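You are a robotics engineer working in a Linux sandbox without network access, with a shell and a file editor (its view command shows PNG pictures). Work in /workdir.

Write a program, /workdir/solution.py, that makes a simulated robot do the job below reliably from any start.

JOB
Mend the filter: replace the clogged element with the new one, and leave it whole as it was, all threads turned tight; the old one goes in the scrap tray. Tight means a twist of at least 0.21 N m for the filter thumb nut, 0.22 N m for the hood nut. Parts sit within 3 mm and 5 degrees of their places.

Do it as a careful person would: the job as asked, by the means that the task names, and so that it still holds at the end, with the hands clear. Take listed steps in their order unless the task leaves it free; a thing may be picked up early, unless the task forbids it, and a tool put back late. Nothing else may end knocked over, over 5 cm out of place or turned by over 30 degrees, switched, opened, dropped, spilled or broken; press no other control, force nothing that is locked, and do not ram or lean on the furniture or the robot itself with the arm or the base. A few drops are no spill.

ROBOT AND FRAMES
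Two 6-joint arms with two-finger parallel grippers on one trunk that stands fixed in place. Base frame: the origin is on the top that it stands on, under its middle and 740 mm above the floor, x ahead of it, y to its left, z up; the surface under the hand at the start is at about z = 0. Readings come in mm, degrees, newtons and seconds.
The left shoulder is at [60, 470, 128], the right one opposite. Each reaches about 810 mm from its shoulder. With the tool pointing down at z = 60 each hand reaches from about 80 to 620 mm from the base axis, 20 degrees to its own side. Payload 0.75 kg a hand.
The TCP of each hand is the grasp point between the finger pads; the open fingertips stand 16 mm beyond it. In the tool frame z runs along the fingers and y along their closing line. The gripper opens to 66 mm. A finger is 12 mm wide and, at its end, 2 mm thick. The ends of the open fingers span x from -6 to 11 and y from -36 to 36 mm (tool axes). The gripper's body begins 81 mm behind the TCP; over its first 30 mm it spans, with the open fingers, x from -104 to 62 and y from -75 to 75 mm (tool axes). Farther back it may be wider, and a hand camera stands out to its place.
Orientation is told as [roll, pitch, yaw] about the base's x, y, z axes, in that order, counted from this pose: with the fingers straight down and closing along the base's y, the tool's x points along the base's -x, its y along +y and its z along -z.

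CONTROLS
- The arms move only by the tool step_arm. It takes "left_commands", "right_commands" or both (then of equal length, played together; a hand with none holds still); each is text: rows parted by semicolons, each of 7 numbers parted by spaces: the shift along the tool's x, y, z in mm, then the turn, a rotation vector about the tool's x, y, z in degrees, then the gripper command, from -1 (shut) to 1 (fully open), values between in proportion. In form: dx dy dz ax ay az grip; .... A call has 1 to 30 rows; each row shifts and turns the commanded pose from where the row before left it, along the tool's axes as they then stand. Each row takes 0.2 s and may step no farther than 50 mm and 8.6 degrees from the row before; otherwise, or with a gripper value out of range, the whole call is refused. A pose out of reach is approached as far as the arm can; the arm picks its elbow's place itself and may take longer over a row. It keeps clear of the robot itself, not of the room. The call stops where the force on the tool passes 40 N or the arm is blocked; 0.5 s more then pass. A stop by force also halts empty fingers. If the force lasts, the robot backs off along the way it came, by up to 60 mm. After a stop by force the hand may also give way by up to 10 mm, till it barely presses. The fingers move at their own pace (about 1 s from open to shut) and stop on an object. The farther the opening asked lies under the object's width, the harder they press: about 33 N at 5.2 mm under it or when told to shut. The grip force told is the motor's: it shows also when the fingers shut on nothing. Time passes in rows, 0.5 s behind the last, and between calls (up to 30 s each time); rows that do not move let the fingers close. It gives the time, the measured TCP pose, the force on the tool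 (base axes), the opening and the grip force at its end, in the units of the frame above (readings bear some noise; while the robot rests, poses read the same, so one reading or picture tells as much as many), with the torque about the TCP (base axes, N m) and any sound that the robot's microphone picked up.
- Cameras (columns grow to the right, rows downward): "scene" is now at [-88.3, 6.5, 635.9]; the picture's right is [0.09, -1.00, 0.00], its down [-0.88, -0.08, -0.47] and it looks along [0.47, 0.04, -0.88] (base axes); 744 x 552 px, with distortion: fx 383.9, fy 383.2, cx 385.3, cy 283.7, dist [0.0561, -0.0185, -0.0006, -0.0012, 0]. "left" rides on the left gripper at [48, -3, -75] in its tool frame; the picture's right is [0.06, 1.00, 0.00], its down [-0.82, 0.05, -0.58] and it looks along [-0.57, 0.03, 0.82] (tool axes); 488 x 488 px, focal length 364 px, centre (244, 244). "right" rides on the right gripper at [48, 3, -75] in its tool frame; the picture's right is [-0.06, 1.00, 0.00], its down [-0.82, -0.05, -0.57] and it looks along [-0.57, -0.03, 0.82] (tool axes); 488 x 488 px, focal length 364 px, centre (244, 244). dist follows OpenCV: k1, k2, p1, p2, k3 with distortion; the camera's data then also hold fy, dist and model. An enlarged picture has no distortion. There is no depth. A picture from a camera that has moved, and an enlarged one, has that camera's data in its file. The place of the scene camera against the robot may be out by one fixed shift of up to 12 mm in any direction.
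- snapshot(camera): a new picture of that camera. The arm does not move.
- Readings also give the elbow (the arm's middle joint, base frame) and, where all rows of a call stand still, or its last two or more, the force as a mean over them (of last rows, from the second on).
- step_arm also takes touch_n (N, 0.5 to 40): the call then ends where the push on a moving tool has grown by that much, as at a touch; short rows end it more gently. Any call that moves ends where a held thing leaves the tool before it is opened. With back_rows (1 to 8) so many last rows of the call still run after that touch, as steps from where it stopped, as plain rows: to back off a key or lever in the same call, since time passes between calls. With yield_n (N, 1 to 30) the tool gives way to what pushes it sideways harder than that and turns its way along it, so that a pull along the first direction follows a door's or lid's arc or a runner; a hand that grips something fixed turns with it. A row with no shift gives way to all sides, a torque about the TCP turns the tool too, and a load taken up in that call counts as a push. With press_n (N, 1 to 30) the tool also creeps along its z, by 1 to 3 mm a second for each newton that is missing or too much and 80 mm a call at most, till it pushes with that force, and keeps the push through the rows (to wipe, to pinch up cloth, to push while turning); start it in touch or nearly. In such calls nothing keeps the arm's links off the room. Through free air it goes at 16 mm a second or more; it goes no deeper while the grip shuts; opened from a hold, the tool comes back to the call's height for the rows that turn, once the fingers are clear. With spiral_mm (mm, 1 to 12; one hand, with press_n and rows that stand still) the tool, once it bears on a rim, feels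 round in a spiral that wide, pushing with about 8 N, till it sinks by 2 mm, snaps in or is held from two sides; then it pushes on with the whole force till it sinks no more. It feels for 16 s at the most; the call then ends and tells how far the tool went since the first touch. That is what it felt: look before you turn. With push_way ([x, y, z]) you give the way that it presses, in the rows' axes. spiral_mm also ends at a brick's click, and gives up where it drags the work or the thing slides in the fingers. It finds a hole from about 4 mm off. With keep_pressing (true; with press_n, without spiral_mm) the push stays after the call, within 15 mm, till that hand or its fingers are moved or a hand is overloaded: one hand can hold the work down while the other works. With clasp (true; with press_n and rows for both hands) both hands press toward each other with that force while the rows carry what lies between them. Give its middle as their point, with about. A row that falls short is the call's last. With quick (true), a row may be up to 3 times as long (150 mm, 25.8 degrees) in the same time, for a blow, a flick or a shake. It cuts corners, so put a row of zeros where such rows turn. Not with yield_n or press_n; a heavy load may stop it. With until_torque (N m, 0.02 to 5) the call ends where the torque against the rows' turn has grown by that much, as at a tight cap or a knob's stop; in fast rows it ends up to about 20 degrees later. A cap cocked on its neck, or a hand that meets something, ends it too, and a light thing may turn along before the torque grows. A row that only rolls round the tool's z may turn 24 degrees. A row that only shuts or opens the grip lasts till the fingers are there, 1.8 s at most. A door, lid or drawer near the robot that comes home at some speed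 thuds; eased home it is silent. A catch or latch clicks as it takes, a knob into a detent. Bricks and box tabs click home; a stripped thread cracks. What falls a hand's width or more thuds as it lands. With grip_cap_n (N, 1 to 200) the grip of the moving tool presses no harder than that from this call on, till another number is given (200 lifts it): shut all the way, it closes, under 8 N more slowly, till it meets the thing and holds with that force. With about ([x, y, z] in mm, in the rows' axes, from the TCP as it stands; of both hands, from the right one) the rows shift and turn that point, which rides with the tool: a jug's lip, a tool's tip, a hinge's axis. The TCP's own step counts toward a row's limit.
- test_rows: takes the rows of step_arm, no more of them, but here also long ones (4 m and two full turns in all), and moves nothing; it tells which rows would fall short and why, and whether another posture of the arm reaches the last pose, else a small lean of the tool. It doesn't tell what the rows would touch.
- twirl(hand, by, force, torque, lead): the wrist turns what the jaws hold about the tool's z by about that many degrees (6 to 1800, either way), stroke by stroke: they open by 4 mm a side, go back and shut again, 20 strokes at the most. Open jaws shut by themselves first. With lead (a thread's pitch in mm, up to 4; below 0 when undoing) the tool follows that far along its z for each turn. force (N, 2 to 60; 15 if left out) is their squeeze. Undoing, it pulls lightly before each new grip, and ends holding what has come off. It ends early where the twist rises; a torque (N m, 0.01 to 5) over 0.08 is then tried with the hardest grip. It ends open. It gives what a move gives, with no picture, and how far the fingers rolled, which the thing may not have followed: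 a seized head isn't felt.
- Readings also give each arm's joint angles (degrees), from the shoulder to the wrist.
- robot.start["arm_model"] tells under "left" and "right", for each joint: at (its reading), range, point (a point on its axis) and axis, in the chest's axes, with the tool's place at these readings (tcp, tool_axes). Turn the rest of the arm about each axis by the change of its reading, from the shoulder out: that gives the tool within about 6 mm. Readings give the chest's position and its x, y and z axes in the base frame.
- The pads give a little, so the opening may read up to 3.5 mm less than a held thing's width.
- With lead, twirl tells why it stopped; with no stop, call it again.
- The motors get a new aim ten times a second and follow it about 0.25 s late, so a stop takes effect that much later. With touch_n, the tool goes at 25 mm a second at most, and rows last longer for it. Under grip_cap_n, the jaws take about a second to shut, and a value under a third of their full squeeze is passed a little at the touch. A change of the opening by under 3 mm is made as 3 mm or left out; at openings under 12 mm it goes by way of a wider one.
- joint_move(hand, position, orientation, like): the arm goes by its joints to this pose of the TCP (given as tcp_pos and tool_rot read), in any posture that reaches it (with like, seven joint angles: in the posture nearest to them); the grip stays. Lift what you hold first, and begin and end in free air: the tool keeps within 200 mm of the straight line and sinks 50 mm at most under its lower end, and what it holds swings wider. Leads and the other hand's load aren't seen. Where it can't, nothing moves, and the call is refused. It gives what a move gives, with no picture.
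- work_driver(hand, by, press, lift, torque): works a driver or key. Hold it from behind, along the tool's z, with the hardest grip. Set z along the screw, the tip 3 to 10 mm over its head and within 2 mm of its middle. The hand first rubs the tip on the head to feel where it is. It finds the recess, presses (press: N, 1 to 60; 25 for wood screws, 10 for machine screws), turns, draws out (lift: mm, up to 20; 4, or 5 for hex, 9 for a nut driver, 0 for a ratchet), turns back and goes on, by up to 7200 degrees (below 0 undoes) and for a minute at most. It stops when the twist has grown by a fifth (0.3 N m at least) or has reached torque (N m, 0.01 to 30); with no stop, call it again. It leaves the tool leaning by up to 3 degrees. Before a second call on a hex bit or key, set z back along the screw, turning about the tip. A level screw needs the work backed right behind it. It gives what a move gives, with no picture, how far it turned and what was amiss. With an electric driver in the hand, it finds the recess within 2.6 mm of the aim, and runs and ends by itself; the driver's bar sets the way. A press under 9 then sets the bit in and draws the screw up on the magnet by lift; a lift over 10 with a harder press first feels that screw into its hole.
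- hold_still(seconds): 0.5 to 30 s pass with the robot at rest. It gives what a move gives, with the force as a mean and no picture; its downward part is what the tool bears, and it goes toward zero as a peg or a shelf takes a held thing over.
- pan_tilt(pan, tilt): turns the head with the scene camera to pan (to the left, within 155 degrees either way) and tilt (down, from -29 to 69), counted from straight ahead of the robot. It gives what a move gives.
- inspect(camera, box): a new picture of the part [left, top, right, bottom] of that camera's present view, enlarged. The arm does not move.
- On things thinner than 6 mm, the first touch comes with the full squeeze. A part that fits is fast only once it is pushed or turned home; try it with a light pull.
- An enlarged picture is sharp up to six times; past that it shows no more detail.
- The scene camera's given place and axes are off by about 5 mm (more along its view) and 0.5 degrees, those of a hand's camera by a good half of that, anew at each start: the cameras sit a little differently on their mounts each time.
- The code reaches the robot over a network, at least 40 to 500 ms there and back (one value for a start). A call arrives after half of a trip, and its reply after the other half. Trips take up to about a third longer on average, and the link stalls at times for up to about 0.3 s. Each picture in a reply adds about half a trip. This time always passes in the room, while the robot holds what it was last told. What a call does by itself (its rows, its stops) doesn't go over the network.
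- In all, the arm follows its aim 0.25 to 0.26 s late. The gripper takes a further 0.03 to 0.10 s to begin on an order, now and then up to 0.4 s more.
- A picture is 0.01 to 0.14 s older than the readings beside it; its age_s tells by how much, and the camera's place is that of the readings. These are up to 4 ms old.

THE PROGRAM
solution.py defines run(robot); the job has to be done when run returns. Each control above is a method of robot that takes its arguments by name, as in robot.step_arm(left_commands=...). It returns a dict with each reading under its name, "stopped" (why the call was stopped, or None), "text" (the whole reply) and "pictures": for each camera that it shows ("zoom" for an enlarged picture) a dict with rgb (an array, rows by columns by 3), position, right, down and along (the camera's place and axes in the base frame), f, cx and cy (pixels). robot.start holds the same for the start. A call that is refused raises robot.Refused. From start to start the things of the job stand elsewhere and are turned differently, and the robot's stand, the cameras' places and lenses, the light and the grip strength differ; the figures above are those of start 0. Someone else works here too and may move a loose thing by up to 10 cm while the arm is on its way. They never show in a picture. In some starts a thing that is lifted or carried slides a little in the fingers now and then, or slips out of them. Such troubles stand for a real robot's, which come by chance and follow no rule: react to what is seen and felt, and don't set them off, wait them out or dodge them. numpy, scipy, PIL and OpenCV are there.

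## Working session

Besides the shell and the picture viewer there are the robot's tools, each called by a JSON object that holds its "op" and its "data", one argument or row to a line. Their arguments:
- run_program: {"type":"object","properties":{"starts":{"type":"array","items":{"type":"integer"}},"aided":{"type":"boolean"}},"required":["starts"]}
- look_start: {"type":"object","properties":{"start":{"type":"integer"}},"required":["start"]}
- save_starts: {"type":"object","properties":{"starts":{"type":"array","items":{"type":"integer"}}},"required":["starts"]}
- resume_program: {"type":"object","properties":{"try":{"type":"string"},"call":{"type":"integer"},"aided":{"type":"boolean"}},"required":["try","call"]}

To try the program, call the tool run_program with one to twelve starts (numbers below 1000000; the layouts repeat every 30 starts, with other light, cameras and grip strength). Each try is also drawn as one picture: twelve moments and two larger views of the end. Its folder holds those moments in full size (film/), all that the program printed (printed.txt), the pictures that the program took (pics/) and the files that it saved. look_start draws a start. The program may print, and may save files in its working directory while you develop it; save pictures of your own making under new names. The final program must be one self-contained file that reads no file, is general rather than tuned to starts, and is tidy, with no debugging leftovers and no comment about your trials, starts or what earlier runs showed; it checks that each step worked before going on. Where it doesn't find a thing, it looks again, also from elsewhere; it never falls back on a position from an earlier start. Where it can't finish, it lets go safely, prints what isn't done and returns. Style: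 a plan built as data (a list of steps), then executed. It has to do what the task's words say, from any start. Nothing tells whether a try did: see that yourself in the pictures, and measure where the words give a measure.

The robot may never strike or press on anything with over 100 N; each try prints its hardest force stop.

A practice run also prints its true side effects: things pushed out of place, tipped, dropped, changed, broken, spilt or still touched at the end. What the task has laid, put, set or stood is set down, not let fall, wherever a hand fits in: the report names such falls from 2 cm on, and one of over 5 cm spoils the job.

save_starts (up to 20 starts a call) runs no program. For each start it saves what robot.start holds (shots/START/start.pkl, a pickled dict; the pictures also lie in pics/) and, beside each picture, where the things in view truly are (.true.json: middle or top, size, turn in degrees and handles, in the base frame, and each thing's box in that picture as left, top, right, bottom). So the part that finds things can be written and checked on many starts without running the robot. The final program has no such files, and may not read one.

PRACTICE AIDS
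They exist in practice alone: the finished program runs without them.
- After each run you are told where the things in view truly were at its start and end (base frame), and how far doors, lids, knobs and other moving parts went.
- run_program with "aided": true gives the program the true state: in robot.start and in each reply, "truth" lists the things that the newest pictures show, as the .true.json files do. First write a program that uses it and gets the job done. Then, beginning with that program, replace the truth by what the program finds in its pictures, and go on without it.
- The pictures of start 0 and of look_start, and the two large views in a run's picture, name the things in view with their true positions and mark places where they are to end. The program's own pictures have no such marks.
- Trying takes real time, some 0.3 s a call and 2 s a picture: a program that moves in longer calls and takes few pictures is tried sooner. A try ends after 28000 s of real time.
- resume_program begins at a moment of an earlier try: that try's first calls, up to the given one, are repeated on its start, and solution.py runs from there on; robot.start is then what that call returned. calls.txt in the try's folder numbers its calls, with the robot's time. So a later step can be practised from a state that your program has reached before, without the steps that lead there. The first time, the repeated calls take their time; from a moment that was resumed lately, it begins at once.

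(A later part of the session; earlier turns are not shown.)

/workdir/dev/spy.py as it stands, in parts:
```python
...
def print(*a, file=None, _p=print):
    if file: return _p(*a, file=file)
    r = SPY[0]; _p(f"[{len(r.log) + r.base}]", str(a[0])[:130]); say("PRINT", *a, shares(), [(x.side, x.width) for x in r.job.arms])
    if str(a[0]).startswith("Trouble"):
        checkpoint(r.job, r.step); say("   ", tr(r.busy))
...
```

```bash
cd /workdir/dev; cat src/5_bench.py; cat res.py; cat drop.py; cat off.py; cat spy.py
```

```text
# ---------------------------------------------------------------- the bench

TABLE_MIDDLE, TABLE_REACH = np.array([290.0, 0, 0]), (360, 720)
ROOM = 25.0                     # that a travelling hand keeps from things
SPARE = 12.0                    # of an arm's reach that a plan leaves unused
HOVER = 55.0                    # from so high above a grip the hand looks at a part
PATCH = np.array([point for point in lattice((1, 1, 0), 0.25) if norm(point) <= 1])


class Overview:
    """A view's pixels sorted by colour into bare table, the red of the tray, and the rest."""

    def __init__(self, view):
        self.view = view
        red, green, blue = np.moveaxis(np.log(cv2.GaussianBlur(view.rgb, (0, 0), 1.3) + 10), 2, 0)
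        tone = np.stack([blue - red, green - (red + blue) / 2, green], -1)
        self.tone = tone - self.table_tone(tone)
        self.pale, self.bare = self.tone[..., 0], self.alike(self.tone)
        self.red = (self.pale < -0.4) & (self.tone[..., 1] < -0.2)

    @staticmethod
    def alike(difference):
        """Where a difference of tones is no more than a shadow makes."""
        return (np.abs(difference[..., :2]) < [0.06, 0.04]).all(-1) & (difference[..., 2] > -0.55)

    def table_tone(self, tone):
        """The table's colour, which changes slowly over the picture."""
        down, right = np.indices(tone.shape[:2]) / 250 - 1
        terms = np.stack([right ** 0, right, down, right * down, right ** 2, down ** 2], -1)
        pixels = self.view.project(TABLE_MIDDLE + lattice((280, 480, 0), 8))
        cells = self.view.cells(pixels[self.view.shows(pixels)])
        tone, near = tone[cells], terms[cells]
        factors = np.outer(np.eye(6)[0], np.median(tone, 0))
        for _ in range(4):
            misses = tone - near @ factors
            weights = np.exp(-np.square(misses / [0.04, 0.03, 0.3]).sum(1))
            factors += np.linalg.solve(near.T * weights @ near + 5 * np.eye(6), near.T * weights @ misses)
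        return terms @ factors

    def at(self, image, points):
        return image[self.view.cells(self.view.project(points))]

    def best_frame(self, score, points, places, headings):
        """The standing frame whose points, given in its own axes, score best, and that score."""
        scores = np.array([score(points @ spin(2, heading).T + places[:, None, None]) for heading in headings])
        weights = np.exp((scores - scores.max()) / 0.01)
        best = weights.sum(1).argmax()
        return standing(np.average(places, 0, weights[best]), headings[best]), scores.max()

    def filter(self):
        """Where the filter's plate and column show with bare table round them."""
        rim = np.array([point for point in lattice((40, 56, 0), 8) if point[0] == -40 or abs(point[1]) == 56])
        column = np.linspace(20 * UP, 150 * UP, len(rim))

        def score(points):
            bare = self.at(self.bare, points).mean(2)
            return (1 - bare[:, 0]) * (1 - bare[:, 1]) * bare[:, 2] * (1 - self.at(self.red, points).mean((1, 2))) ** 4

        return self.best_frame(score, np.array([rim + 6 * UP, column, rim * 1.45]), TABLE_MIDDLE + lattice((250, 400, 0), 6), [0])

    def leaflet(self):
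        """Where the sheet's foot and sides show paler than the table beside them."""
        def rim(inset):
            slant = np.array([0.5, 0, 0.866])
            foot = [inset * slant + [0, y, 0] for y in range(-200, 201, 20)]
            return foot + [up * slant + [0, side * (210 - inset), 0] for up in range(20, 160, 20) for side in (-1, 1)]

        def score(points):
            pale = self.at(self.pale, points)
            return (np.clip((pale[:, 0] - pale[:, 1]) / 0.08, 0, 1) * (np.abs(pale[:, 1]) < 0.08)).mean(1)

        rough, _ = self.best_frame(score, np.array([rim(16), rim(-16)]), [500, 0, 0] + lattice((250, 450, 0), 14), range(-44, 45, 4))
        return self.best_frame(score, np.array([rim(5), rim(-5)]), rough[:3, 3] + lattice((24, 24, 0), 3), bearing(rough[:, 0]) + np.arange(-5, 6))

    def tray(self):
        """Where the tray's rim shows red with no red beside it."""
        rim = np.array([point for point in lattice((60, 45, 0), 15) if abs(point[0]) == 60 or abs(point[1]) == 45])
        pixels = np.argwhere(self.red & (self.view.mask > 0))[:, ::-1]
        if len(pixels) < 50:
            return pose(), 0.0

        def score(points):
            red, shown = self.at(self.red, points), self.at(self.view.mask, points) > 0
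            share = (red * shown).sum(2) / np.maximum(shown.sum(2), 0.5 * len(rim))
            return share[:, 0] - share[:, 1]

        middle = np.median(self.view.ground(pixels, 20), 0) * [1, 1, 0]
        rims = np.array([rim * [1.05, 1.07, 0], rim * [1.35, 1.47, 0]]) + 28 * UP
        return self.best_frame(score, rims, middle + lattice((64, 64, 0), 4), range(0, 180, 5))

    def shows_tray(self, frame):
        """Whether red shows where the tray is thought to be, and hardly any beside it."""
        inside = self.covered([(TRAY, frame)])
        beside = self.covered([(TRAY, frame)], 121) & ~inside
        return self.red[inside].mean() > 0.1 and self.red[beside].sum() < 0.1 * self.red[inside].sum()

    def covered(self, things, margin=5):
        """The pixels in which these things, each a (shape, frame), may show."""
        image = np.zeros_like(self.view.mask)
        for shape, frame in things:
            corners = cv2.convexHull(np.rint(self.view.project(carried(frame, shape.hull))).astype(np.int32))
            cv2.fillConvexPoly(image, corners, 1)
        return cv2.dilate(image, np.ones((margin, margin))) > 0

    def shows_warm(self, shape, frame):
        """Whether a thing resting there has a yellow or brown side."""
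        radius, foot, top = max(shape.tiers, key=lambda tier: tier[2] - tier[1])
        patch = 0.9 * radius * PATCH + ((foot + top) / 2 if lies(frame) else foot) * UP
        return np.mean(self.at(self.pale, carried(frame, patch)) < -0.3) > 0.15

    def shows_wall(self, shape, frame):
        """Whether the table has a green tint under the clear wall of a thing, if it has one. That tells its ends apart."""
        return all(self.at(self.tone[..., 1], carried(frame, radius / 2 * PATCH + (foot + top) / 2 * UP)).mean() > 0.012
                   for radius, foot, top in shape.clear)

    def strays(self, known):
        """Pixels of small things on the table that stand out from what is round them, other than the known ones."""
        view = self.view
        around = cv2.medianBlur(np.uint8(np.clip(128.5 + 80 * self.tone, 0, 255)), 2 * int(60 * view.focal[0] / view.frame[2, 3]) + 1)
        difference, found = self.tone - (around - 128.0) / 80, []
        for odd in (~self.alike(difference), difference[..., 2] < -0.6):
            solid = cv2.morphologyEx(np.uint8(odd & ~self.red & ~self.covered(known)) & view.mask, cv2.MORPH_OPEN, np.ones((5, 5)))
            _, _, sizes, pixels = cv2.connectedComponentsWithStats(solid)
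            for pixel, place, (_, _, *box, area) in zip(pixels, view.ground(pixels, 110), sizes):
                scale, on_table = view.scale_at(place), np.all(np.abs(place - TABLE_MIDDLE)[:2] < TABLE_REACH)
                if on_table and max(12 * scale, 0.58 * max(box)) < np.sqrt(area) < 120 * scale:
                    if all(norm(pixel - other) > 12 * scale for other in found):
                        found.append(pixel)
        return sorted(found, key=lambda pixel: norm(view.ground(pixel)[0] - TABLE_MIDDLE))


def hand_balls(opening):
    """Balls (x, y, z, radius) in the tool frame that cover the hand; the first four are the fingers' ends."""
    fingers = [(x, side * (opening / 2 + y), z, radius)
               for x, y, z, radius in ((2, 2, 12, 5), (0, 8, -10, 11), (-3, 14, -42, 20)) for side in (1, -1)]
    rail = [(0, y, -95, 28) for y in (-55, -20, 20, 55)]
    return np.array(fingers + rail + [(-45, 0, -100, 34), (-78, 0, -100, 34), (42, 0, -90, 30), (0, 0, -140, 45), (0, 0, -200, 45)], float)


class Bench:
    """What stands where, as far as it has been seen or done."""

    def __init__(self):
        self.overview = self.filter = self.tray = self.leaflet = None
        self.stack = {part: part.seat for part in AS_FOUND}         # the parts on the rod, and their heights
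        self.loose = {}                                             # the parts off it, and their frames
        self.dropped = set()                                        # the parts that slipped and were not set down since
        self.barred = []                                            # poses beyond which an arm would not go

    def on_rod(self, height, heading=0.0):
        return standing(self.filter[:3, 3] + height * UP, heading)

    def filter_parts(self):
        """The things that make up the filter: those that show, and those under the hood."""
        things = [(BASE, self.filter)] + [(part, self.on_rod(height)) for part, height in self.stack.items()]
        under = [thing for thing in things[1:] if HOOD in self.stack and thing[0] not in (HOOD, HOOD_NUT)]
        return [thing for thing in things if all(thing is not other for other in under)], under

    def comes_next(self, part):
        """Whether the part's seat is the lowest free one."""
        return [other.seat for other in AS_FOUND].index(part.seat) == len(self.stack)

    @property
    def top(self):
        return max([ROD_TOP] + [height + part.height for part, height in self.stack.items()])

    def ground_under(self, place):
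        """The point of the table or of the tray's floor under a place."""
        in_tray = self.tray is not None and TRAY.gaps(carried(inv(self.tray), [(*place[:2], 15)]))[0] < 0
        return np.r_[place[:2], TRAY_FLOOR * in_tray]

    def sort_out(self, sightings):
        """The known loose parts, and of the sightings (share, part, frame) the best of each part and each place."""
        kept = [(1.0, part, frame) for part, frame in self.loose.items()]
        for share, part, frame in sorted(sightings, key=lambda sighting: -sighting[0]):
            if all(other is not part and norm((frame - at)[:3, 3]) > part.radius + other.radius - 8 for _, other, at in kept):
                kept.append((share, part, frame))
        return kept

    def fixtures(self):
        """All but the loose parts, each a (shape, frame)."""
        robot = [(POLE, pose()), (PLINTH, pose((60, 470, 0))), (PLINTH, pose((60, -470, 0)))]
        if self.filter is None:
            return robot
        column = Shape("filter", ((40, 0, self.top),), BASE.block)
        return robot + [thing for thing in ((column, self.filter), (TRAY, self.tray), (LEAFLET, self.leaflet)) if thing[1] is not None]

    def things(self, but=()):
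        return [thing for thing in self.fixtures() + list(self.loose.items()) if thing[0] not in but]

    def clearances(self, tools, opening, load=(), but=()):
        """How near the hand and the points of its load come to anything at each of these poses."""
        balls = np.vstack([hand_balls(opening)] + [np.r_[point, 0] for point in load])
        centres, radii = np.array([carried(tool, balls[:, :3]) for tool in tools]), balls[:, 3]
        gaps = [shape.gaps(carried(inv(frame), centres.reshape(-1, 3))).reshape(len(tools), -1) for shape, frame in self.things(but)]
        return np.c_[np.min(gaps, 0) - radii, centres[:, 6:, 2] - radii[6:]].min(1)

    def route(self, arm, goal):
        """Poses that lead the arm clear of everything to the goal: low if it can, else higher and drawn in."""
        arm.check_reach(goal)
        load = carried(inv(arm.grip), arm.held.hull) if arm.held else ()
        ends, routes = (arm.tool, goal), []
        least = self.clearances(ends, arm.width, load) - 3
        for inward, rise in product((0, 50, 120), range(0, 300, 25)):
            height = min(end[2, 3] for end in ends) + rise
            corners = [shifted(end, max(height - end[2, 3], 0) * UP - inward * spin(2, arm.heading_to(end[:3, 3]))[:, 0]) for end in ends]
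            if all(map(arm.reaches, corners[int(rise + inward == 0):])):
                tools = np.array([arm.tool_at(joints) for joints in arm.sweep(corners + [goal], 12)])
                gaps = self.clearances(tools, arm.width, load)
                away = norm(tools[:, None, :2, 3] - [end[:2, 3] for end in ends], axis=2)
                lack = np.max(np.minimum((least + 0.2 * away).min(1), ROOM) - gaps)
                if lack <= 0:
                    return corners + [goal]
                if gaps.min() >= min(*least, 3):
                    routes.append((round(lack), corners + [goal]))
        if not routes:
            raise Trouble(f"the {arm.side} arm has no free way")
        return min(routes, key=lambda route: route[0])[1]

    def ease(self, arm, part, frame, grip):
        """How well the arm gets at a part that rests so; under 0 it is tight."""
        tools = [drawn_off(frame, by) @ grip for by in (0, 25, HOVER)]
        spare = min(map(arm.spare, tools))
        if any(norm((tools[1] - tool)[:3, 3]) < 60 and norm((tools[1] - tool)[:3, 1]) < 0.35 for tool in self.barred):
            return -np.inf
        but = (part, TRAY) if self.ground_under(frame[:3, 3])[2] else (part,)
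        gap = self.clearances(tools, opening_for(part), but=but).min() if spare > 0 else 0
        return min(gap - 2, spare - SPARE, 25) if gap > 0 else -np.inf

    def stances(self, arm, part, place, grip):
        """Headings with which the arm can take or leave a part that stands at this place, and their merits."""
        ahead = arm.heading_to(place)
        merits = {ahead + aside: self.ease(arm, part, standing(place, ahead + aside), grip) - abs(aside) / 50
                  for aside in (0, 25, -25, 50, -50, 75, -75, 100, -100)}
        return {heading: merit for heading, merit in merits.items() if merit > -np.inf}

    def stance(self, arm, part, place, grip):
        merits = self.stances(arm, part, place, grip)
        if not merits:
            raise Trouble(f"the {arm.side} hand has no room for the {part.name}")
        return max(merits, key=merits.get)

    def free_places(self, arm, part, most):
        """Places for a part on bare table, in plain view and with so much crowding at most, the handiest first."""
        places = TABLE_MIDDLE + lattice((220, 600, 0), 15)
        patch = np.vstack([part.hull, PATCH * (part.radius + 18)])
        free = self.overview.bare & ~self.overview.covered(self.things([part]))
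        bare = self.overview.at(free, places[:, None] + patch).mean(1)
        crowding = np.where(bare > 0.7, 2000 * (1 - bare), np.inf)
        for shape, frame in self.things([part]):
            apart = 110 if HOOD in (part, shape) else 75 if shape.height > 100 else 45
            gaps = shape.gaps(carried(inv(frame), places + 5 * UP)) - part.radius
            crowding += np.where(gaps > 20, 20 * np.maximum(apart - gaps, 0), np.inf)
        stretch = np.maximum(np.abs(norm(places[:, :2] - arm.shoulder[:2], axis=1) - 340) - 90, 0)
        order = np.argsort(crowding + 5 * stretch + norm(places - self.filter[:3, 3], axis=1) * (-0.3 if part is HOOD else 1))
        return places[order[crowding[order] < most]]


def opening_for(part):
    return min(part.width + 22, FULL_OPENING)
RESUME = ("/workdir/runs/049_start148", 777)
AFTER = lambda job: probe(job, THUMB_NUT, 1)
# ---- DEV ONLY: let parts fall at random moments of a carry
DROP = dict(rng=None, steps=set(), p={"filter hood": 0.1, "new element": 0.4, "clogged element": 0.4, "charcoal cartridge": 0.7, "hood nut": 0.6, "filter thumb nut": 0.6}, other=0.0)
_move = Job.move
def _dmove(job, arm, goal):
    r = SPY[0]
    if DROP["rng"] is None: DROP["rng"] = np.random.default_rng(int(abs(sum(r.start["left_tcp_pos"]) * 1000 + sum(r.start["right_tcp_pos"]) * 10)))
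    rng = DROP["rng"]
    if arm.held and r.step not in DROP["steps"]:
        DROP["steps"].add(r.step)
        if rng.random() < DROP["p"].get(arm.held.name, DROP["other"]):
            for other in job.arms:
                if other is not arm: job.rest(other)
            path = arm.sweep(job.bench.route(arm, goal), 24); k = int(rng.integers(1, len(path))); name = arm.held.name
            play = arm.play
            def dropping(rows, **o):
                rows = rows[:k + 3]; return play([(s, t, w if i < k else min(arm.width + 8, 66)) for i, (s, t, w) in enumerate(rows)], **o)
            arm.play = dropping; arm.follow(path[:k + 2]); del arm.play
            z = arm.load[:3, 3]; arm.shut(); arm.wait(2)
            say("DROP", name, "from", z)
            raise Trouble("dropped " + name)
    return _move(job, arm, goal)
Job.move = _dmove
_recover = Job.recover
def _rec(job, pan):
    _recover(job, pan); r = SPY[0]
    say("LANDED", r.busy, tr(r.busy), "| seen", [(f[:3, 3].round().tolist(), round(tilt_of(f))) for p, f in job.bench.loose.items() if p.name == r.busy], [round(h) for p, h in job.bench.stack.items() if p.name == r.busy])
Job.recover = _rec
# offline: job = load(folder, call)
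import os, pickle
os.makedirs('/tmp/off', exist_ok=True); os.chdir('/tmp/off')
exec(open('/workdir/dev/lib.py').read() + open('/workdir/dev/spy.py').read())
class R:
    start = pickle.load(open('/workdir/shots/0/start.pkl', 'rb')); Refused = Exception
def load(folder, call):
    r = SPY[0] = Spy(R); job = r.job = _Job(r); restore(job, '/workdir/runs/' + folder, call); return job
import json, glob, re
_p = __builtins__.print
def picture(path):
    d = json.load(open(path[:-3] + 'json')); d['rgb'] = np.array(Image.open(path).convert('RGB')); return d
def looks(folder, pattern):
    """For log lines that match: (line, job at the last checkpoint, arm, view) of the snapshot just before."""
    F = '/workdir/runs/' + folder
    L = pickle.load(open(F + '/log.pkl', 'rb'))
    snaps = [i + 1 for i, (n, k, r) in enumerate(L) if n == 'snapshot' and k['camera'] != 'scene']
    pics = sorted((p for p in glob.glob(F + '/pics/*.png') if re.search(r'/\d+_(left|right).png', p) and '/000_' not in p), key=lambda p: int(p.split('/')[-1].split('_')[0]))
    assert len(snaps) == len(pics), (len(snaps), len(pics))
    cks = sorted(int(p.split('ck')[-1][:-4]) for p in glob.glob(F + '/ck*.pkl'))
    for line in open(F + '/log.txt'):
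        if re.search(pattern, line):
            c = int(line[1:line.index(']')]); k = snaps.index(c); job = load(folder, max(x for x in cks if x <= c))
            arm = job.arms[L[c - 1][1]['camera'] == 'left']
            arm.width = next(r[arm.side + '_gripper_width'] for n, _, r in L[:c][::-1] if arm.side + '_gripper_width' in r)
            class S:
                @staticmethod
                def snapshot(camera): return {'pictures': {camera: picture(pics[k])}}
            arm.robot = S
            yield line, job, arm, arm.look()


# ================= DEBUG HELPERS =================
import pickle, time, traceback, sys, os
from PIL import Image
np.set_printoptions(precision=1, suppress=True, linewidth=220)
LOG = open("log.txt", "w", buffering=1)
class Spy:
    def __init__(s, robot):
        s.r = robot; s.start = robot.start; s.Refused = robot.Refused; s.log = []; s.truth = {}; s.base = 0; s.last = robot.start; s.fresh = set()
        s.note(robot.start)
    def note(s, rep):
        if rep.get("pictures"):
            s.fresh = set()
            for t in rep.get("truth", []) or []:
                if "centre" in t:
                    o = s.truth.get(t["name"]); j = getattr(s, "job", None)
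                    held = j and any(a.held and a.held.name == t["name"] for a in j.arms)
                    if o and not held and o["foot_top_z"][0] < 10 and t["foot_top_z"][0] < 10 and (norm(np.subtract(o["centre"], t["centre"])) > 4 or abs(o.get("tilt", 0) - t.get("tilt", 0)) > 5):
                        say("    !! MOVED", t["name"], o["centre"], "->", t["centre"], "tilt", t.get("tilt"))
                    s.truth[t["name"]] = t; s.fresh.add(t["name"])
    def __getattr__(s, name):
        if name in ("job", "busy"): raise AttributeError(name)
        f = getattr(s.r, name)
        def call(**k):
            rep = f(**k); s.log.append((name, k, {a: b for a, b in rep.items() if a not in ("pictures", "truth")})); s.note(rep)
            if "clock" in rep: s.last = rep
            if rep.get("stopped") and "until_torque" not in k: say("    stopped:", rep["stopped"])
            for line in rep.get("text", "").split("\n"):
                if "sound" in line.lower() or "heard" in line.lower(): say("    ", line[:150])
            return rep
        return call
SPY = [None]
def say(*a):
    r = SPY[0]; print(f"[{len(r.log) + r.base}]" if r else "", *a, file=LOG)
def tr(name):
    r = SPY[0]; t = r.truth.get(name)
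    if not t: return ""
    return f"{'' if name in r.fresh else 'old '}true {t['centre'][:2]} z{t['foot_top_z'][0]} tilt {t.get('tilt')} yaw {t.get('yaw')}"
def hook(cls, name, after):
    f = getattr(cls, name)
    def g(*a, **k):
        out = f(*a, **k); after(out, *a, **k); return out
    g.__name__ = name; setattr(cls, name, g)
SHARES = []
_locate = locate
def locate(*a, **k):
    out = _locate(*a, **k); SHARES.append(round(float(out[1]), 2)); return out
def shares():
    s = list(SHARES); SHARES.clear(); return s
_cal = Arm.calibrate
def _calibrate(arm, *a, **k):
    t = arm.tool; s = _cal(arm, *a, **k); say(f"  cal {arm.side} {s:.2f}", (arm.tool - t)[:3, 3], arm.errors); return s
Arm.calibrate = _calibrate
def _grip(arm):
    g = arm.grip; n = arm.lean; d = arm.held.grip(n) @ inv(g)
    return f"lean {n} slid {carried(g, [2, 0, TIP]) - carried(arm.held.grip(n), [2, 0, TIP])} {turn_of(d[:3, :3])}"
hook(Job, "sight_load", lambda o, j, arm: say("  load", shares(), _grip(arm), f"w {arm.width} at", arm.load[:3, 3], tr(arm.held.name)))
hook(Job, "sight_part", lambda o, j, arm, part, *a: say("  part", shares(), carried(j.bench.loose[part], UP * part.height / 2 * lies(j.bench.loose[part])), f"LIES {bearing(j.bench.loose[part][:, 2]):.0f}" * int(lies(j.bench.loose[part])), tr(part.name)))
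hook(Job, "grasp", lambda o, j, arm, part, goal: say(f"  grasp {arm.side} w {arm.width} miss", arm.miss(goal)[:3]))
hook(Job, "draw_up", lambda o, j, arm, *a: say(f"  draw_up {o:.2f} of", a, f"q6 {arm.joints[5]:.0f}"))
hook(Job, "find_filter", lambda o, j: say("  filter", shares(), j.bench.filter[:3, 3], j.camera_error, tr("hood nut")))
hook(Job, "survey", lambda o, j, *a: (shares(), say("  survey", {p.name: (f[:3, 3].round().tolist(), round(tilt_of(f))) for p, f in j.bench.loose.items()}, "tray", j.bench.tray is not None and j.bench.tray[:2, 3], "leaflet", j.bench.leaflet is not None and j.bench.leaflet[:2, 3])))
hook(Arm, "feel", lambda o, arm, goal, *a, **k: say(f"  feel {bool(o)} F {arm.force} tw {arm.twist:.2f}", "load" if arm.held else "tool", (arm.load if arm.held else arm.tool)[:3, 3]))
_cot = camera_on_tool
def camera_on_tool(*a):
    o = _cot(*a); say(f"  mount", (o - a[1])[:3, 3]); return o
def checkpoint(job, k):
    r = job.robot; ov = job.bench.overview
    state = dict(job=dict((a, b) for a, b in job.__dict__.items() if a not in ("robot", "arms", "bench", "carry_out")), arms=[{a: b for a, b in arm.__dict__.items() if a != "robot"} for arm in job.arms],
                 bench={a: b for a, b in job.bench.__dict__.items() if a != "overview"}, truth=r.truth, call=len(r.log) + r.base, step=k)
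    def enc(x):
        if isinstance(x, Part): return ("PART", x.name)
        if isinstance(x, dict): return {enc(a): enc(b) for a, b in x.items()}
        if isinstance(x, (list, set)): return type(x)(enc(a) for a in x)
        return x
    if ov is not None:
        state["ov"] = f"ov{id(ov)}.pkl"
        if not os.path.exists(state["ov"]): pickle.dump((ov.view.picture, ov.view.frame), open(state["ov"], "wb"))
    pickle.dump(enc(state), open(f"ck{state['call']}.pkl", "wb"))
def restore(job, folder, call):
    names = {p.name: p for p in (*AS_FOUND, NEW_ELEMENT)}
    def dec(x):
        if isinstance(x, tuple) and len(x) == 2 and isinstance(x[0], str) and x[0] == "PART": return names[x[1]]
        if isinstance(x, dict): return {dec(a): dec(b) for a, b in x.items()}
        if isinstance(x, (list, set)): return type(x)(dec(a) for a in x)
        return x
    st = dec(pickle.load(open(f"{folder}/ck{call}.pkl", "rb")))
    job.__dict__.update(st["job"]); job.bench.__dict__.update(st["bench"]); job.robot.truth = st["truth"]; job.robot.base = st["call"]
    if not isinstance(job.bench.dropped, set): job.bench.dropped = {job.bench.dropped}
    for arm, d in zip(job.arms, st["arms"]): arm.__dict__.update(d)
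    if "ov" in st: job.bench.overview = Overview(View(*pickle.load(open(f"{folder}/{st['ov']}", "rb"))))
    return st["step"]
hook(Overview, "tray", lambda o, ov: say(f"  tray {o[1]:.2f}", o[0][:2, 3], tr("scrap tray")))
hook(Overview, "shows_tray", lambda o, ov, f: say("  shows_tray", o, round(ov.red[ov.covered([(TRAY, f)])].mean(), 2), ov.red[ov.covered([(TRAY, f)])].sum(), ov.red[ov.covered([(TRAY, f)], 121) & ~ov.covered([(TRAY, f)])].sum()))
hook(Job, "seek_on_rod", lambda o, j, ov, part: say("  on rod?", part.name, shares()[-1:], j.bench.stack.get(part), tr(part.name)))
hook(Job, "seek_on_table", lambda o, j, cam, ov: say("  on table", cam, sorted(shares())[::-1][:9], {p.name: f[:3, 3].round().tolist() for p, f in j.bench.loose.items()}))
def _top(o, j, arm):
    part = list(j.bench.stack)[-1]; say(f"  top {part.name}", shares()[-1:], f"z {j.bench.stack[part]:.1f}", tr(part.name))
hook(Job, "check_stack", _top)
_grasp = Job.grasp
def _g2(j, arm, part, goal):
    for o in j.arms:
        if o is not arm and o.held: say("  handover", shares(), "seen - giver", (goal @ inv(part.grip(0)) - o.load)[:3, 3], (goal @ inv(part.grip(0)) - o.load)[:3, 2] * 57, tr(part.name))
    return _grasp(j, arm, part, goal)
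Job.grasp = _g2
def print(*a, file=None, _p=print):
    if file: return _p(*a, file=file)
    r = SPY[0]; _p(f"[{len(r.log) + r.base}]", str(a[0])[:130]); say("PRINT", *a, shares(), [(x.side, x.width) for x in r.job.arms])
    if str(a[0]).startswith("Trouble"):
        checkpoint(r.job, r.step); say("   ", tr(r.busy))
_run, _Job, _PLAN = run, Job, list(PLAN)
def run(robot):
    global Job
    robot = SPY[0] = Spy(robot)
    if RESUME: robot.start = {**robot.start, "pictures": pickle.load(open("/workdir/shots/0/start.pkl", "rb"))["pictures"]}
    job = robot.job = _Job(robot); first = 0
    if RESUME: first = restore(job, *RESUME); AFTER(job)
    PLAN[:] = _PLAN[first:first + LIMIT]; robot.step = first - 1
    class Job(_Job):
        def __new__(cls, robot): return job
    def carry_out(step, *args):
        robot.step += 1; robot.busy = args[0].name if args else None; checkpoint(job, robot.step)
        say("==", step.__name__, robot.busy, "t", robot.last["clock"])
        return _Job.carry_out(job, step, *args)
    job.carry_out = carry_out
    try: _run(robot)
    except Exception as e:
        say(traceback.format_exc()[-900:], shares()); print(f"CRASH {e!r}")
    pickle.dump(robot.log, open("log.pkl", "wb"))
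RESUME = None
LIMIT = 99
AFTER = lambda job: None
```

```bash
cd /workdir/runs/055_start183; ls | head -50; ls pics | tail -40; grep -n "" log.txt | sed -n 20,70p | cut -c1-220
```

```text
calls.txt
ck0.pkl
ck121.pkl
ck133.pkl
ck272.pkl
ck306.pkl
ck326.pkl
ck346.pkl
ck378.pkl
ck39.pkl
film
film.png
log.pkl
log.txt
ov139734131887280.pkl
ov139734132097744.pkl
ov139734132112944.pkl
ov139734136773904.pkl
ov139734136774544.pkl
ov139734145054000.pkl
pics
printed.txt
solution.py
405_zoom.json
405_zoom.png
406_zoom.json
406_zoom.png
407_zoom.json
407_zoom.png
408_zoom.json
408_zoom.png
409_zoom.json
409_zoom.png
410_zoom.json
410_zoom.png
411_zoom.json
411_zoom.png
412_zoom.json
412_zoom.png
413_zoom.json
413_zoom.png
414_zoom.json
414_zoom.png
415_zoom.json
415_zoom.png
416_zoom.json
416_zoom.png
417_zoom.json
417_zoom.png
418_zoom.json
418_zoom.png
419_zoom.json
419_zoom.png
421_zoom.json
421_zoom.png
422_zoom.json
422_zoom.png
423_zoom.json
423_zoom.png
424_zoom.json
424_zoom.png
425_zoom.json
425_zoom.png
20:[52]   feel True F [-7.4 18.  -6.8] tw 0.06 tool [219.6   2.6 174.3]
21:[57]   grasp left w 33.9 miss [ 0.9  0.4 -0.4]
22:[60]   feel True F [-7.2 18.3 -7. ] tw 0.02 tool [219.8   2.1 174.6]
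23:[66]   grasp left w 34.2 miss [ 1.2 -0.   0.2]
24:[69]   feel True F [-6.3 19.3 -7.8] tw 0.04 tool [219.4   2.4 174.8]
25:[75]   grasp left w 34.3 miss [ 1.   0.1 -1.2]
26:[78]   feel True F [-7.7 21.  -6.6] tw 0.04 tool [219.8   1.9 177.2]
27:[82]   grasp left w 34.6 miss [0.8 0.4 0.8]
28:[85]   feel True F [-7.5 20.9 -8. ] tw 0.07 tool [219.6   1.8 176.2]
29:[91]   grasp left w 34.8 miss [ 2.  -1.   1.5]
30:[94]   feel True F [-6.7 18.2 -6.6] tw 0.03 tool [219.9   3.7 175.6]
31:[98]   grasp left w 34.8 miss [ 0.4  0.7 -1.4]
32:[104]   feel False F [-6.5 18.3 -6.7] tw 0.03 tool [219.9   1.8 189. ]
33:[107]   load [0.88] lean 0 slid [-1.8 -0.1  0.5] [ 0.1  0.  -0. ] w 34.8 at [221.5   1.9 171.2] true [222.0, 1.0] z170.0 tilt 0 yaw -129.0
34:[111]   load [0.86] lean 0 slid [-1.9 -0.1  0.3] [ 0.1 -0.4  0. ] w 34.8 at [109.3 166.7  55.3] true [108.0, 163.0] z55.0 tilt 0 yaw 145.0
35:[116]   feel True F [ 0.8 -0.1 22. ] tw -0.02 load [110.4 165.7   0.2]
36:[120]   part [0.86] [109.8 165.9   0. ]  true [108.0, 162.0] z0.0 tilt 0 yaw 146.0
37:[121] == set_aside filter hood t 243.0
38:[128]   cal left 0.74 [-0.  -0.2  0.3] [ 0.7 -0.4  0.2 -1.  -0.3  1.   3.5  1.7 -0.1]
39:[128]   top filter hood [0.79] z 20.0 true [220.0, 0.0] z20.0 tilt 0 yaw -90.0
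40:[132]   grasp left w 26.6 miss [ 0.1  0.7 -0.3]
41:[133]     stopped: stopped in row 15 (left hand): the held thing left the tool; the commanded pose is now the measured one
42:[133] PRINT Trouble: the left arm was stopped (stopped in row 15 (left hand): the held thing left the tool; the commanded pose is now the measured one). [] [('right', 66.0), ('left', 0.0)]
43:[133]     true [220.0, 0.0] z20.0 tilt 0 yaw -90.0
44:[141]   tray 1.00 [227.5 164. ] old true [227.0, 161.0] z0.0 tilt 0 yaw -92.0
45:[142]   on rod? filter hood [0.25] None true [233.0, -6.0] z24.0 tilt 20 yaw -90.0
46:[174]   on table scene [0.89, 0.73, 0.55, 0.53, 0.51, 0.5, 0.5, 0.49, 0.47] {'hood nut': [108.0, 167.0, 2.0], 'new element': [162.0, -205.0, 3.0]}
47:[174]   survey {'new element': ([162.0, -205.0, 3.0], 0), 'hood nut': ([108.0, 167.0, 2.0], 0)} tray [227.5 164. ] leaflet [ 351.1 -116.5]
48:[182]   on table scene [0.6, 0.54, 0.34, 0.32, 0.32, 0.32, 0.31, 0.31, 0.31] {'new element': [162.0, -205.0, 3.0], 'hood nut': [108.0, 167.0, 2.0]}
49:[196]   on table scene [0.45, 0.39, 0.37, 0.37, 0.36, 0.35, 0.35, 0.34, 0.34] {'new element': [162.0, -205.0, 3.0], 'hood nut': [108.0, 167.0, 2.0]}
50:[201]   on table right [0.3, 0.29, 0.27, 0.26, 0.23, 0.23, 0.22, 0.21, 0.21] {'new element': [162.0, -205.0, 3.0], 'hood nut': [108.0, 167.0, 2.0]}
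51:[204]   on table right [] {'new element': [162.0, -205.0, 3.0], 'hood nut': [108.0, 167.0, 2.0]}
52:[207]   on table right [] {'new element': [162.0, -205.0, 3.0], 'hood nut': [108.0, 167.0, 2.0]}
53:[216]   on table left [0.35, 0.34, 0.32, 0.3, 0.3, 0.28, 0.27, 0.27, 0.26] {'new element': [162.0, -205.0, 3.0], 'hood nut': [108.0, 167.0, 2.0]}
54:[221]   on table right [] {'new element': [162.0, -205.0, 3.0], 'hood nut': [108.0, 167.0, 2.0]}
55:[228]   on table left [0.4, 0.37, 0.37, 0.32, 0.32, 0.3, 0.29, 0.26, 0.25] {'new element': [162.0, -205.0, 3.0], 'hood nut': [108.0, 167.0, 2.0]}
56:[235]   on table right [0.51, 0.48, 0.46, 0.42, 0.38, 0.36, 0.35, 0.28, 0.26] {'new element': [162.0, -205.0, 3.0], 'hood nut': [108.0, 167.0, 2.0]}
57:[242]   on table right [0.42, 0.31, 0.24, 0.21, 0.2, 0.17, 0.17, 0.17, 0.16] {'new element': [162.0, -205.0, 3.0], 'hood nut': [108.0, 167.0, 2.0]}
58:[248]   on table left [] {'new element': [162.0, -205.0, 3.0], 'hood nut': [108.0, 167.0, 2.0]}
59:[253]   on table right [] {'new element': [162.0, -205.0, 3.0], 'hood nut': [108.0, 167.0, 2.0]}
60:[258]   on table right [0.32, 0.32, 0.27, 0.26, 0.25, 0.25, 0.25, 0.24, 0.23] {'new element': [162.0, -205.0, 3.0], 'hood nut': [108.0, 167.0, 2.0]}
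61:[267]   on table left [0.3, 0.29, 0.24, 0.22, 0.22, 0.2, 0.2, 0.17, 0.15] {'new element': [162.0, -205.0, 3.0], 'hood nut': [108.0, 167.0, 2.0]}
62:[272]   on table left [0.56, 0.37, 0.34, 0.3, 0.29, 0.29, 0.29, 0.29, 0.28] {'new element': [162.0, -205.0, 3.0], 'hood nut': [108.0, 167.0, 2.0], 'filter hood': [373.0, 74.0, 37.0]}
63:[272] PRINT Trouble: the filter hood has fallen out of reach. [] [('right', 66.0), ('left', 24.0)]
64:[272]     true [233.0, -6.0] z24.0 tilt 20 yaw -90.0
65:[280]   tray 1.00 [227.3 164.9] old true [227.0, 161.0] z0.0 tilt 0 yaw -92.0
66:[306]   on table scene [0.89, 0.74, 0.51, 0.5, 0.5, 0.48, 0.45, 0.44, 0.41] {'hood nut': [108.0, 167.0, 2.0], 'new element': [162.0, -205.0, 3.0]}
67:[306]   survey {'new element': ([162.0, -205.0, 3.0], 0), 'hood nut': ([108.0, 167.0, 2.0], 0), 'filter hood': ([373.0, 74.0, 37.0], 90)} tray [227.3 164.9] leaflet [ 350.6 -115.9]
68:[306] PRINT Trouble: the filter hood has fallen out of reach. [] [('right', 66.0), ('left', 48.0)]
69:[306]     true [233.0, -6.0] z24.0 tilt 20 yaw -90.0
70:[312]   tray 1.00 [227.8 163.2] old true [227.0, 161.0] z0.0 tilt 0 yaw -92.0
```

```bash
cd /workdir/runs/055_start183; ls pics | grep -v json | sed -n 1,40p | tr '\n' ' '; sed -n 125,145p calls.txt | cut -c1-260
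```

```text
000_left.png 000_right.png 000_scene.png 004_right.png 008_left.png 010_scene.png 012_scene.png 013_zoom.png 014_zoom.png 018_right.png 022_right.png 026_right.png 030_right.png 038_left.png 042_left.png 046_left.png 050_left.png 055_left.png 133_left.png 137_left.png 147_left.png 157_left.png 171_scene.png 172_zoom.png 173_zoom.png 174_zoom.png 175_zoom.png 176_zoom.png 177_zoom.png 178_zoom.png 179_zoom.png 180_zoom.png 181_zoom.png 182_zoom.png 183_zoom.png 184_zoom.png 185_zoom.png 186_zoom.png 187_zoom.png 188_zoom.png 125 254.7 s step_arm
126 255.5 s step_arm
127 256.4 s step_arm
128 256.5 s snapshot
129 259.6 s step_arm
130 260.4 s step_arm
131 261.3 s step_arm
132 263.1 s step_arm
133 267.0 s step_arm
134 269.6 s hold_still
135 271.5 s step_arm
136 274.1 s hold_still
137 276.4 s step_arm
138 282.9 s step_arm
139 283.7 s step_arm
140 284.9 s pan_tilt
141 285.0 s snapshot
142 285.9 s inspect
143 286.4 s inspect
144 287.5 s inspect
145 288.6 s inspect
```

```bash
cd /workdir/runs/055_start183; python3 -c "
from PIL import Image
a=Image.open('pics/171_scene.png').convert('RGB'); b=Image.open('pics/172_zoom.png').convert('RGB'); print(a.size,b.size)
W=Image.new('RGB',(a.width+b.width,max(a.height,b.height))); W.paste(a,(0,0)); W.paste(b,(a.width,0)); W.save('/tmp/v.png')"
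```

```text
(744, 552) (744, 552)
```

View /tmp/v.png

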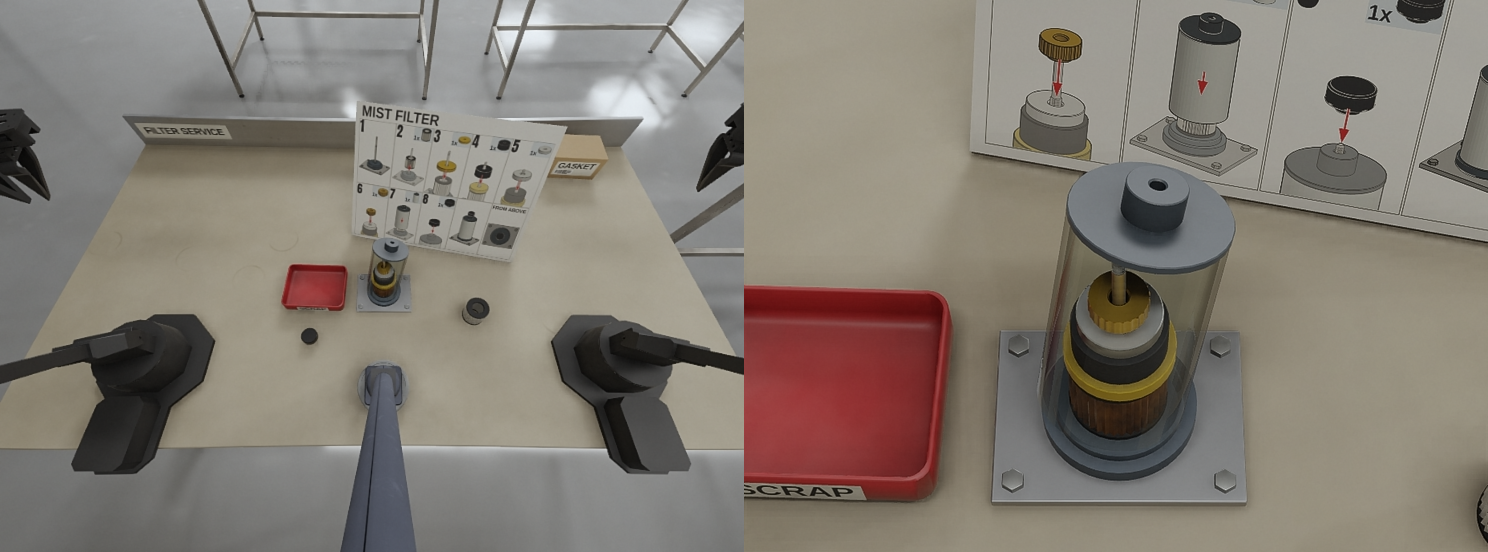

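```bash
cd /workdir/runs; ls -d */ | wc -l; for f in */log.txt; do d=$(dirname $f); if grep -q "DROP" $f; then continue; fi; awk -v d=$d '/== /{step=$3" "$4" "$5; n=0} /  load /{last=$0} /  grasp /{last=$0} /held thing left|not properly held/ && /PRINT/{ sub(/^ +/,"",last); print d, step, "|", substr($0,1,70), "|", substr(last,1,130)}' $f; done | cut -c1-260 | tail -70
```

```text
219
028_start26 set_aside filter thumb | [191] PRINT Trouble: the right arm was stopped (stopped in row 9 (righ | [186]   grasp right w 26.9 miss [-0.5 -0.5 -0.3]
028_start3 put_on filter hood | [690] PRINT Trouble: the right arm was stopped (stopped in row 7 (righ | [689]   grasp right w 26.8 miss [0.6 0.4 0.3]
028_start7 set_aside clamp disc | [230] PRINT Trouble: the right arm was stopped (stopped in row 12 (rig | [229]   grasp right w 37.8 miss [-0.2 -0.1 -2. ]
029_start29 put_on filter thumb | [609] PRINT Trouble: the left arm was stopped (stopped in row 10 (left | [607]   load [0.98] slid [-1.9 -0.  -1.4] [-0.  -0.6 -0. ] w 26.2 at [122.5  58.4  21.5] true [120.0, 47.0] z22.0 tilt 0 yaw 21.0
029_start32 put_on filter thumb | [613] PRINT Trouble: the right arm was stopped (stopped in row 7 (righ | [612]   grasp right w 26.6 miss [ 0.3 -0.3  0.3]
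029_start39 set_aside clamp disc | [262] PRINT Trouble: the left arm was stopped (stopped in row 17 (left | [261]   grasp left w 38.1 miss [ 0.4 -0.   1.4]
034_start63 put_on baffle disc | [449] PRINT Trouble: the left arm was stopped (stopped in row 13 (left | [446]   load [0.94] slid [ 0.8 -0.  -0. ] [ 0.  -0.2  0. ] w 51.1 at [369.8 313.2  22.6] true [383.0, 305.0] z22.0 tilt 0 yaw -45.
034_start66 set_aside filter hood | [139] PRINT Trouble: the right arm was stopped (stopped in row 11 (rig | [138]   grasp right w 26.7 miss [ 0.1  0.2 -0.7]
036_start74 put_on filter hood | [703] PRINT Trouble: the right arm was stopped (stopped in row 10 (rig | [701]   load [0.87] slid [-1.3  0.1 -0.6] [ 0.1  0.6 -0. ] w 27.2 at [ 471.3 -598.3   21.4] true [460.0, -599.0] z21.0 tilt 0 yaw 
036_start77 set_aside baffle disc | [315] PRINT Trouble: the right arm was stopped (stopped in row 4 (righ | [314]   load [0.99] slid [-1.1  0.  -1.4] [ 0.2 -0.4  0. ] w 51.2 at [ 393.6 -435.4   53.1] true [389.0, -434.0] z54.0 tilt 1 yaw 
036_start84 set_aside filter hood | [128] PRINT Trouble: the right arm was stopped (stopped in row 22 (rig | [127]   load [0.8] slid [-1.2 -0.1 -0.7] [-0.2  0.1  0. ] w 27.1 at [276.6 -94.5 173.8] true [270.0, -100.0] z173.0 tilt 0 yaw -90
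036_start93 set_aside clamp disc | [271] PRINT Trouble: the left arm was stopped (stopped in row 9 (left  | [270]   grasp left w 38.0 miss [-0.9  0.4  0. ]
049_start146 scrap clogged element | [312] PRINT Trouble: the left arm was stopped (stopped in row 12 (left | [311]   grasp left w 47.3 miss [0.5 1.1 0.1]
054_start161 scrap clogged element | [325] PRINT Trouble: the left arm was stopped (stopped in row 27 (left | [324]   grasp left w 48.5 miss [ 0.5  0.8 -0.7]
054_start169 set_aside clamp disc | [246] PRINT Trouble: the right arm was stopped (stopped in row 11 (rig | [245]   grasp right w 37.9 miss [ 0.2 -0.3 -0.1]
055_start183 set_aside filter hood | [133] PRINT Trouble: the left arm was stopped (stopped in row 15 (left | [132]   grasp left w 26.6 miss [ 0.1  0.7 -0.3]
```

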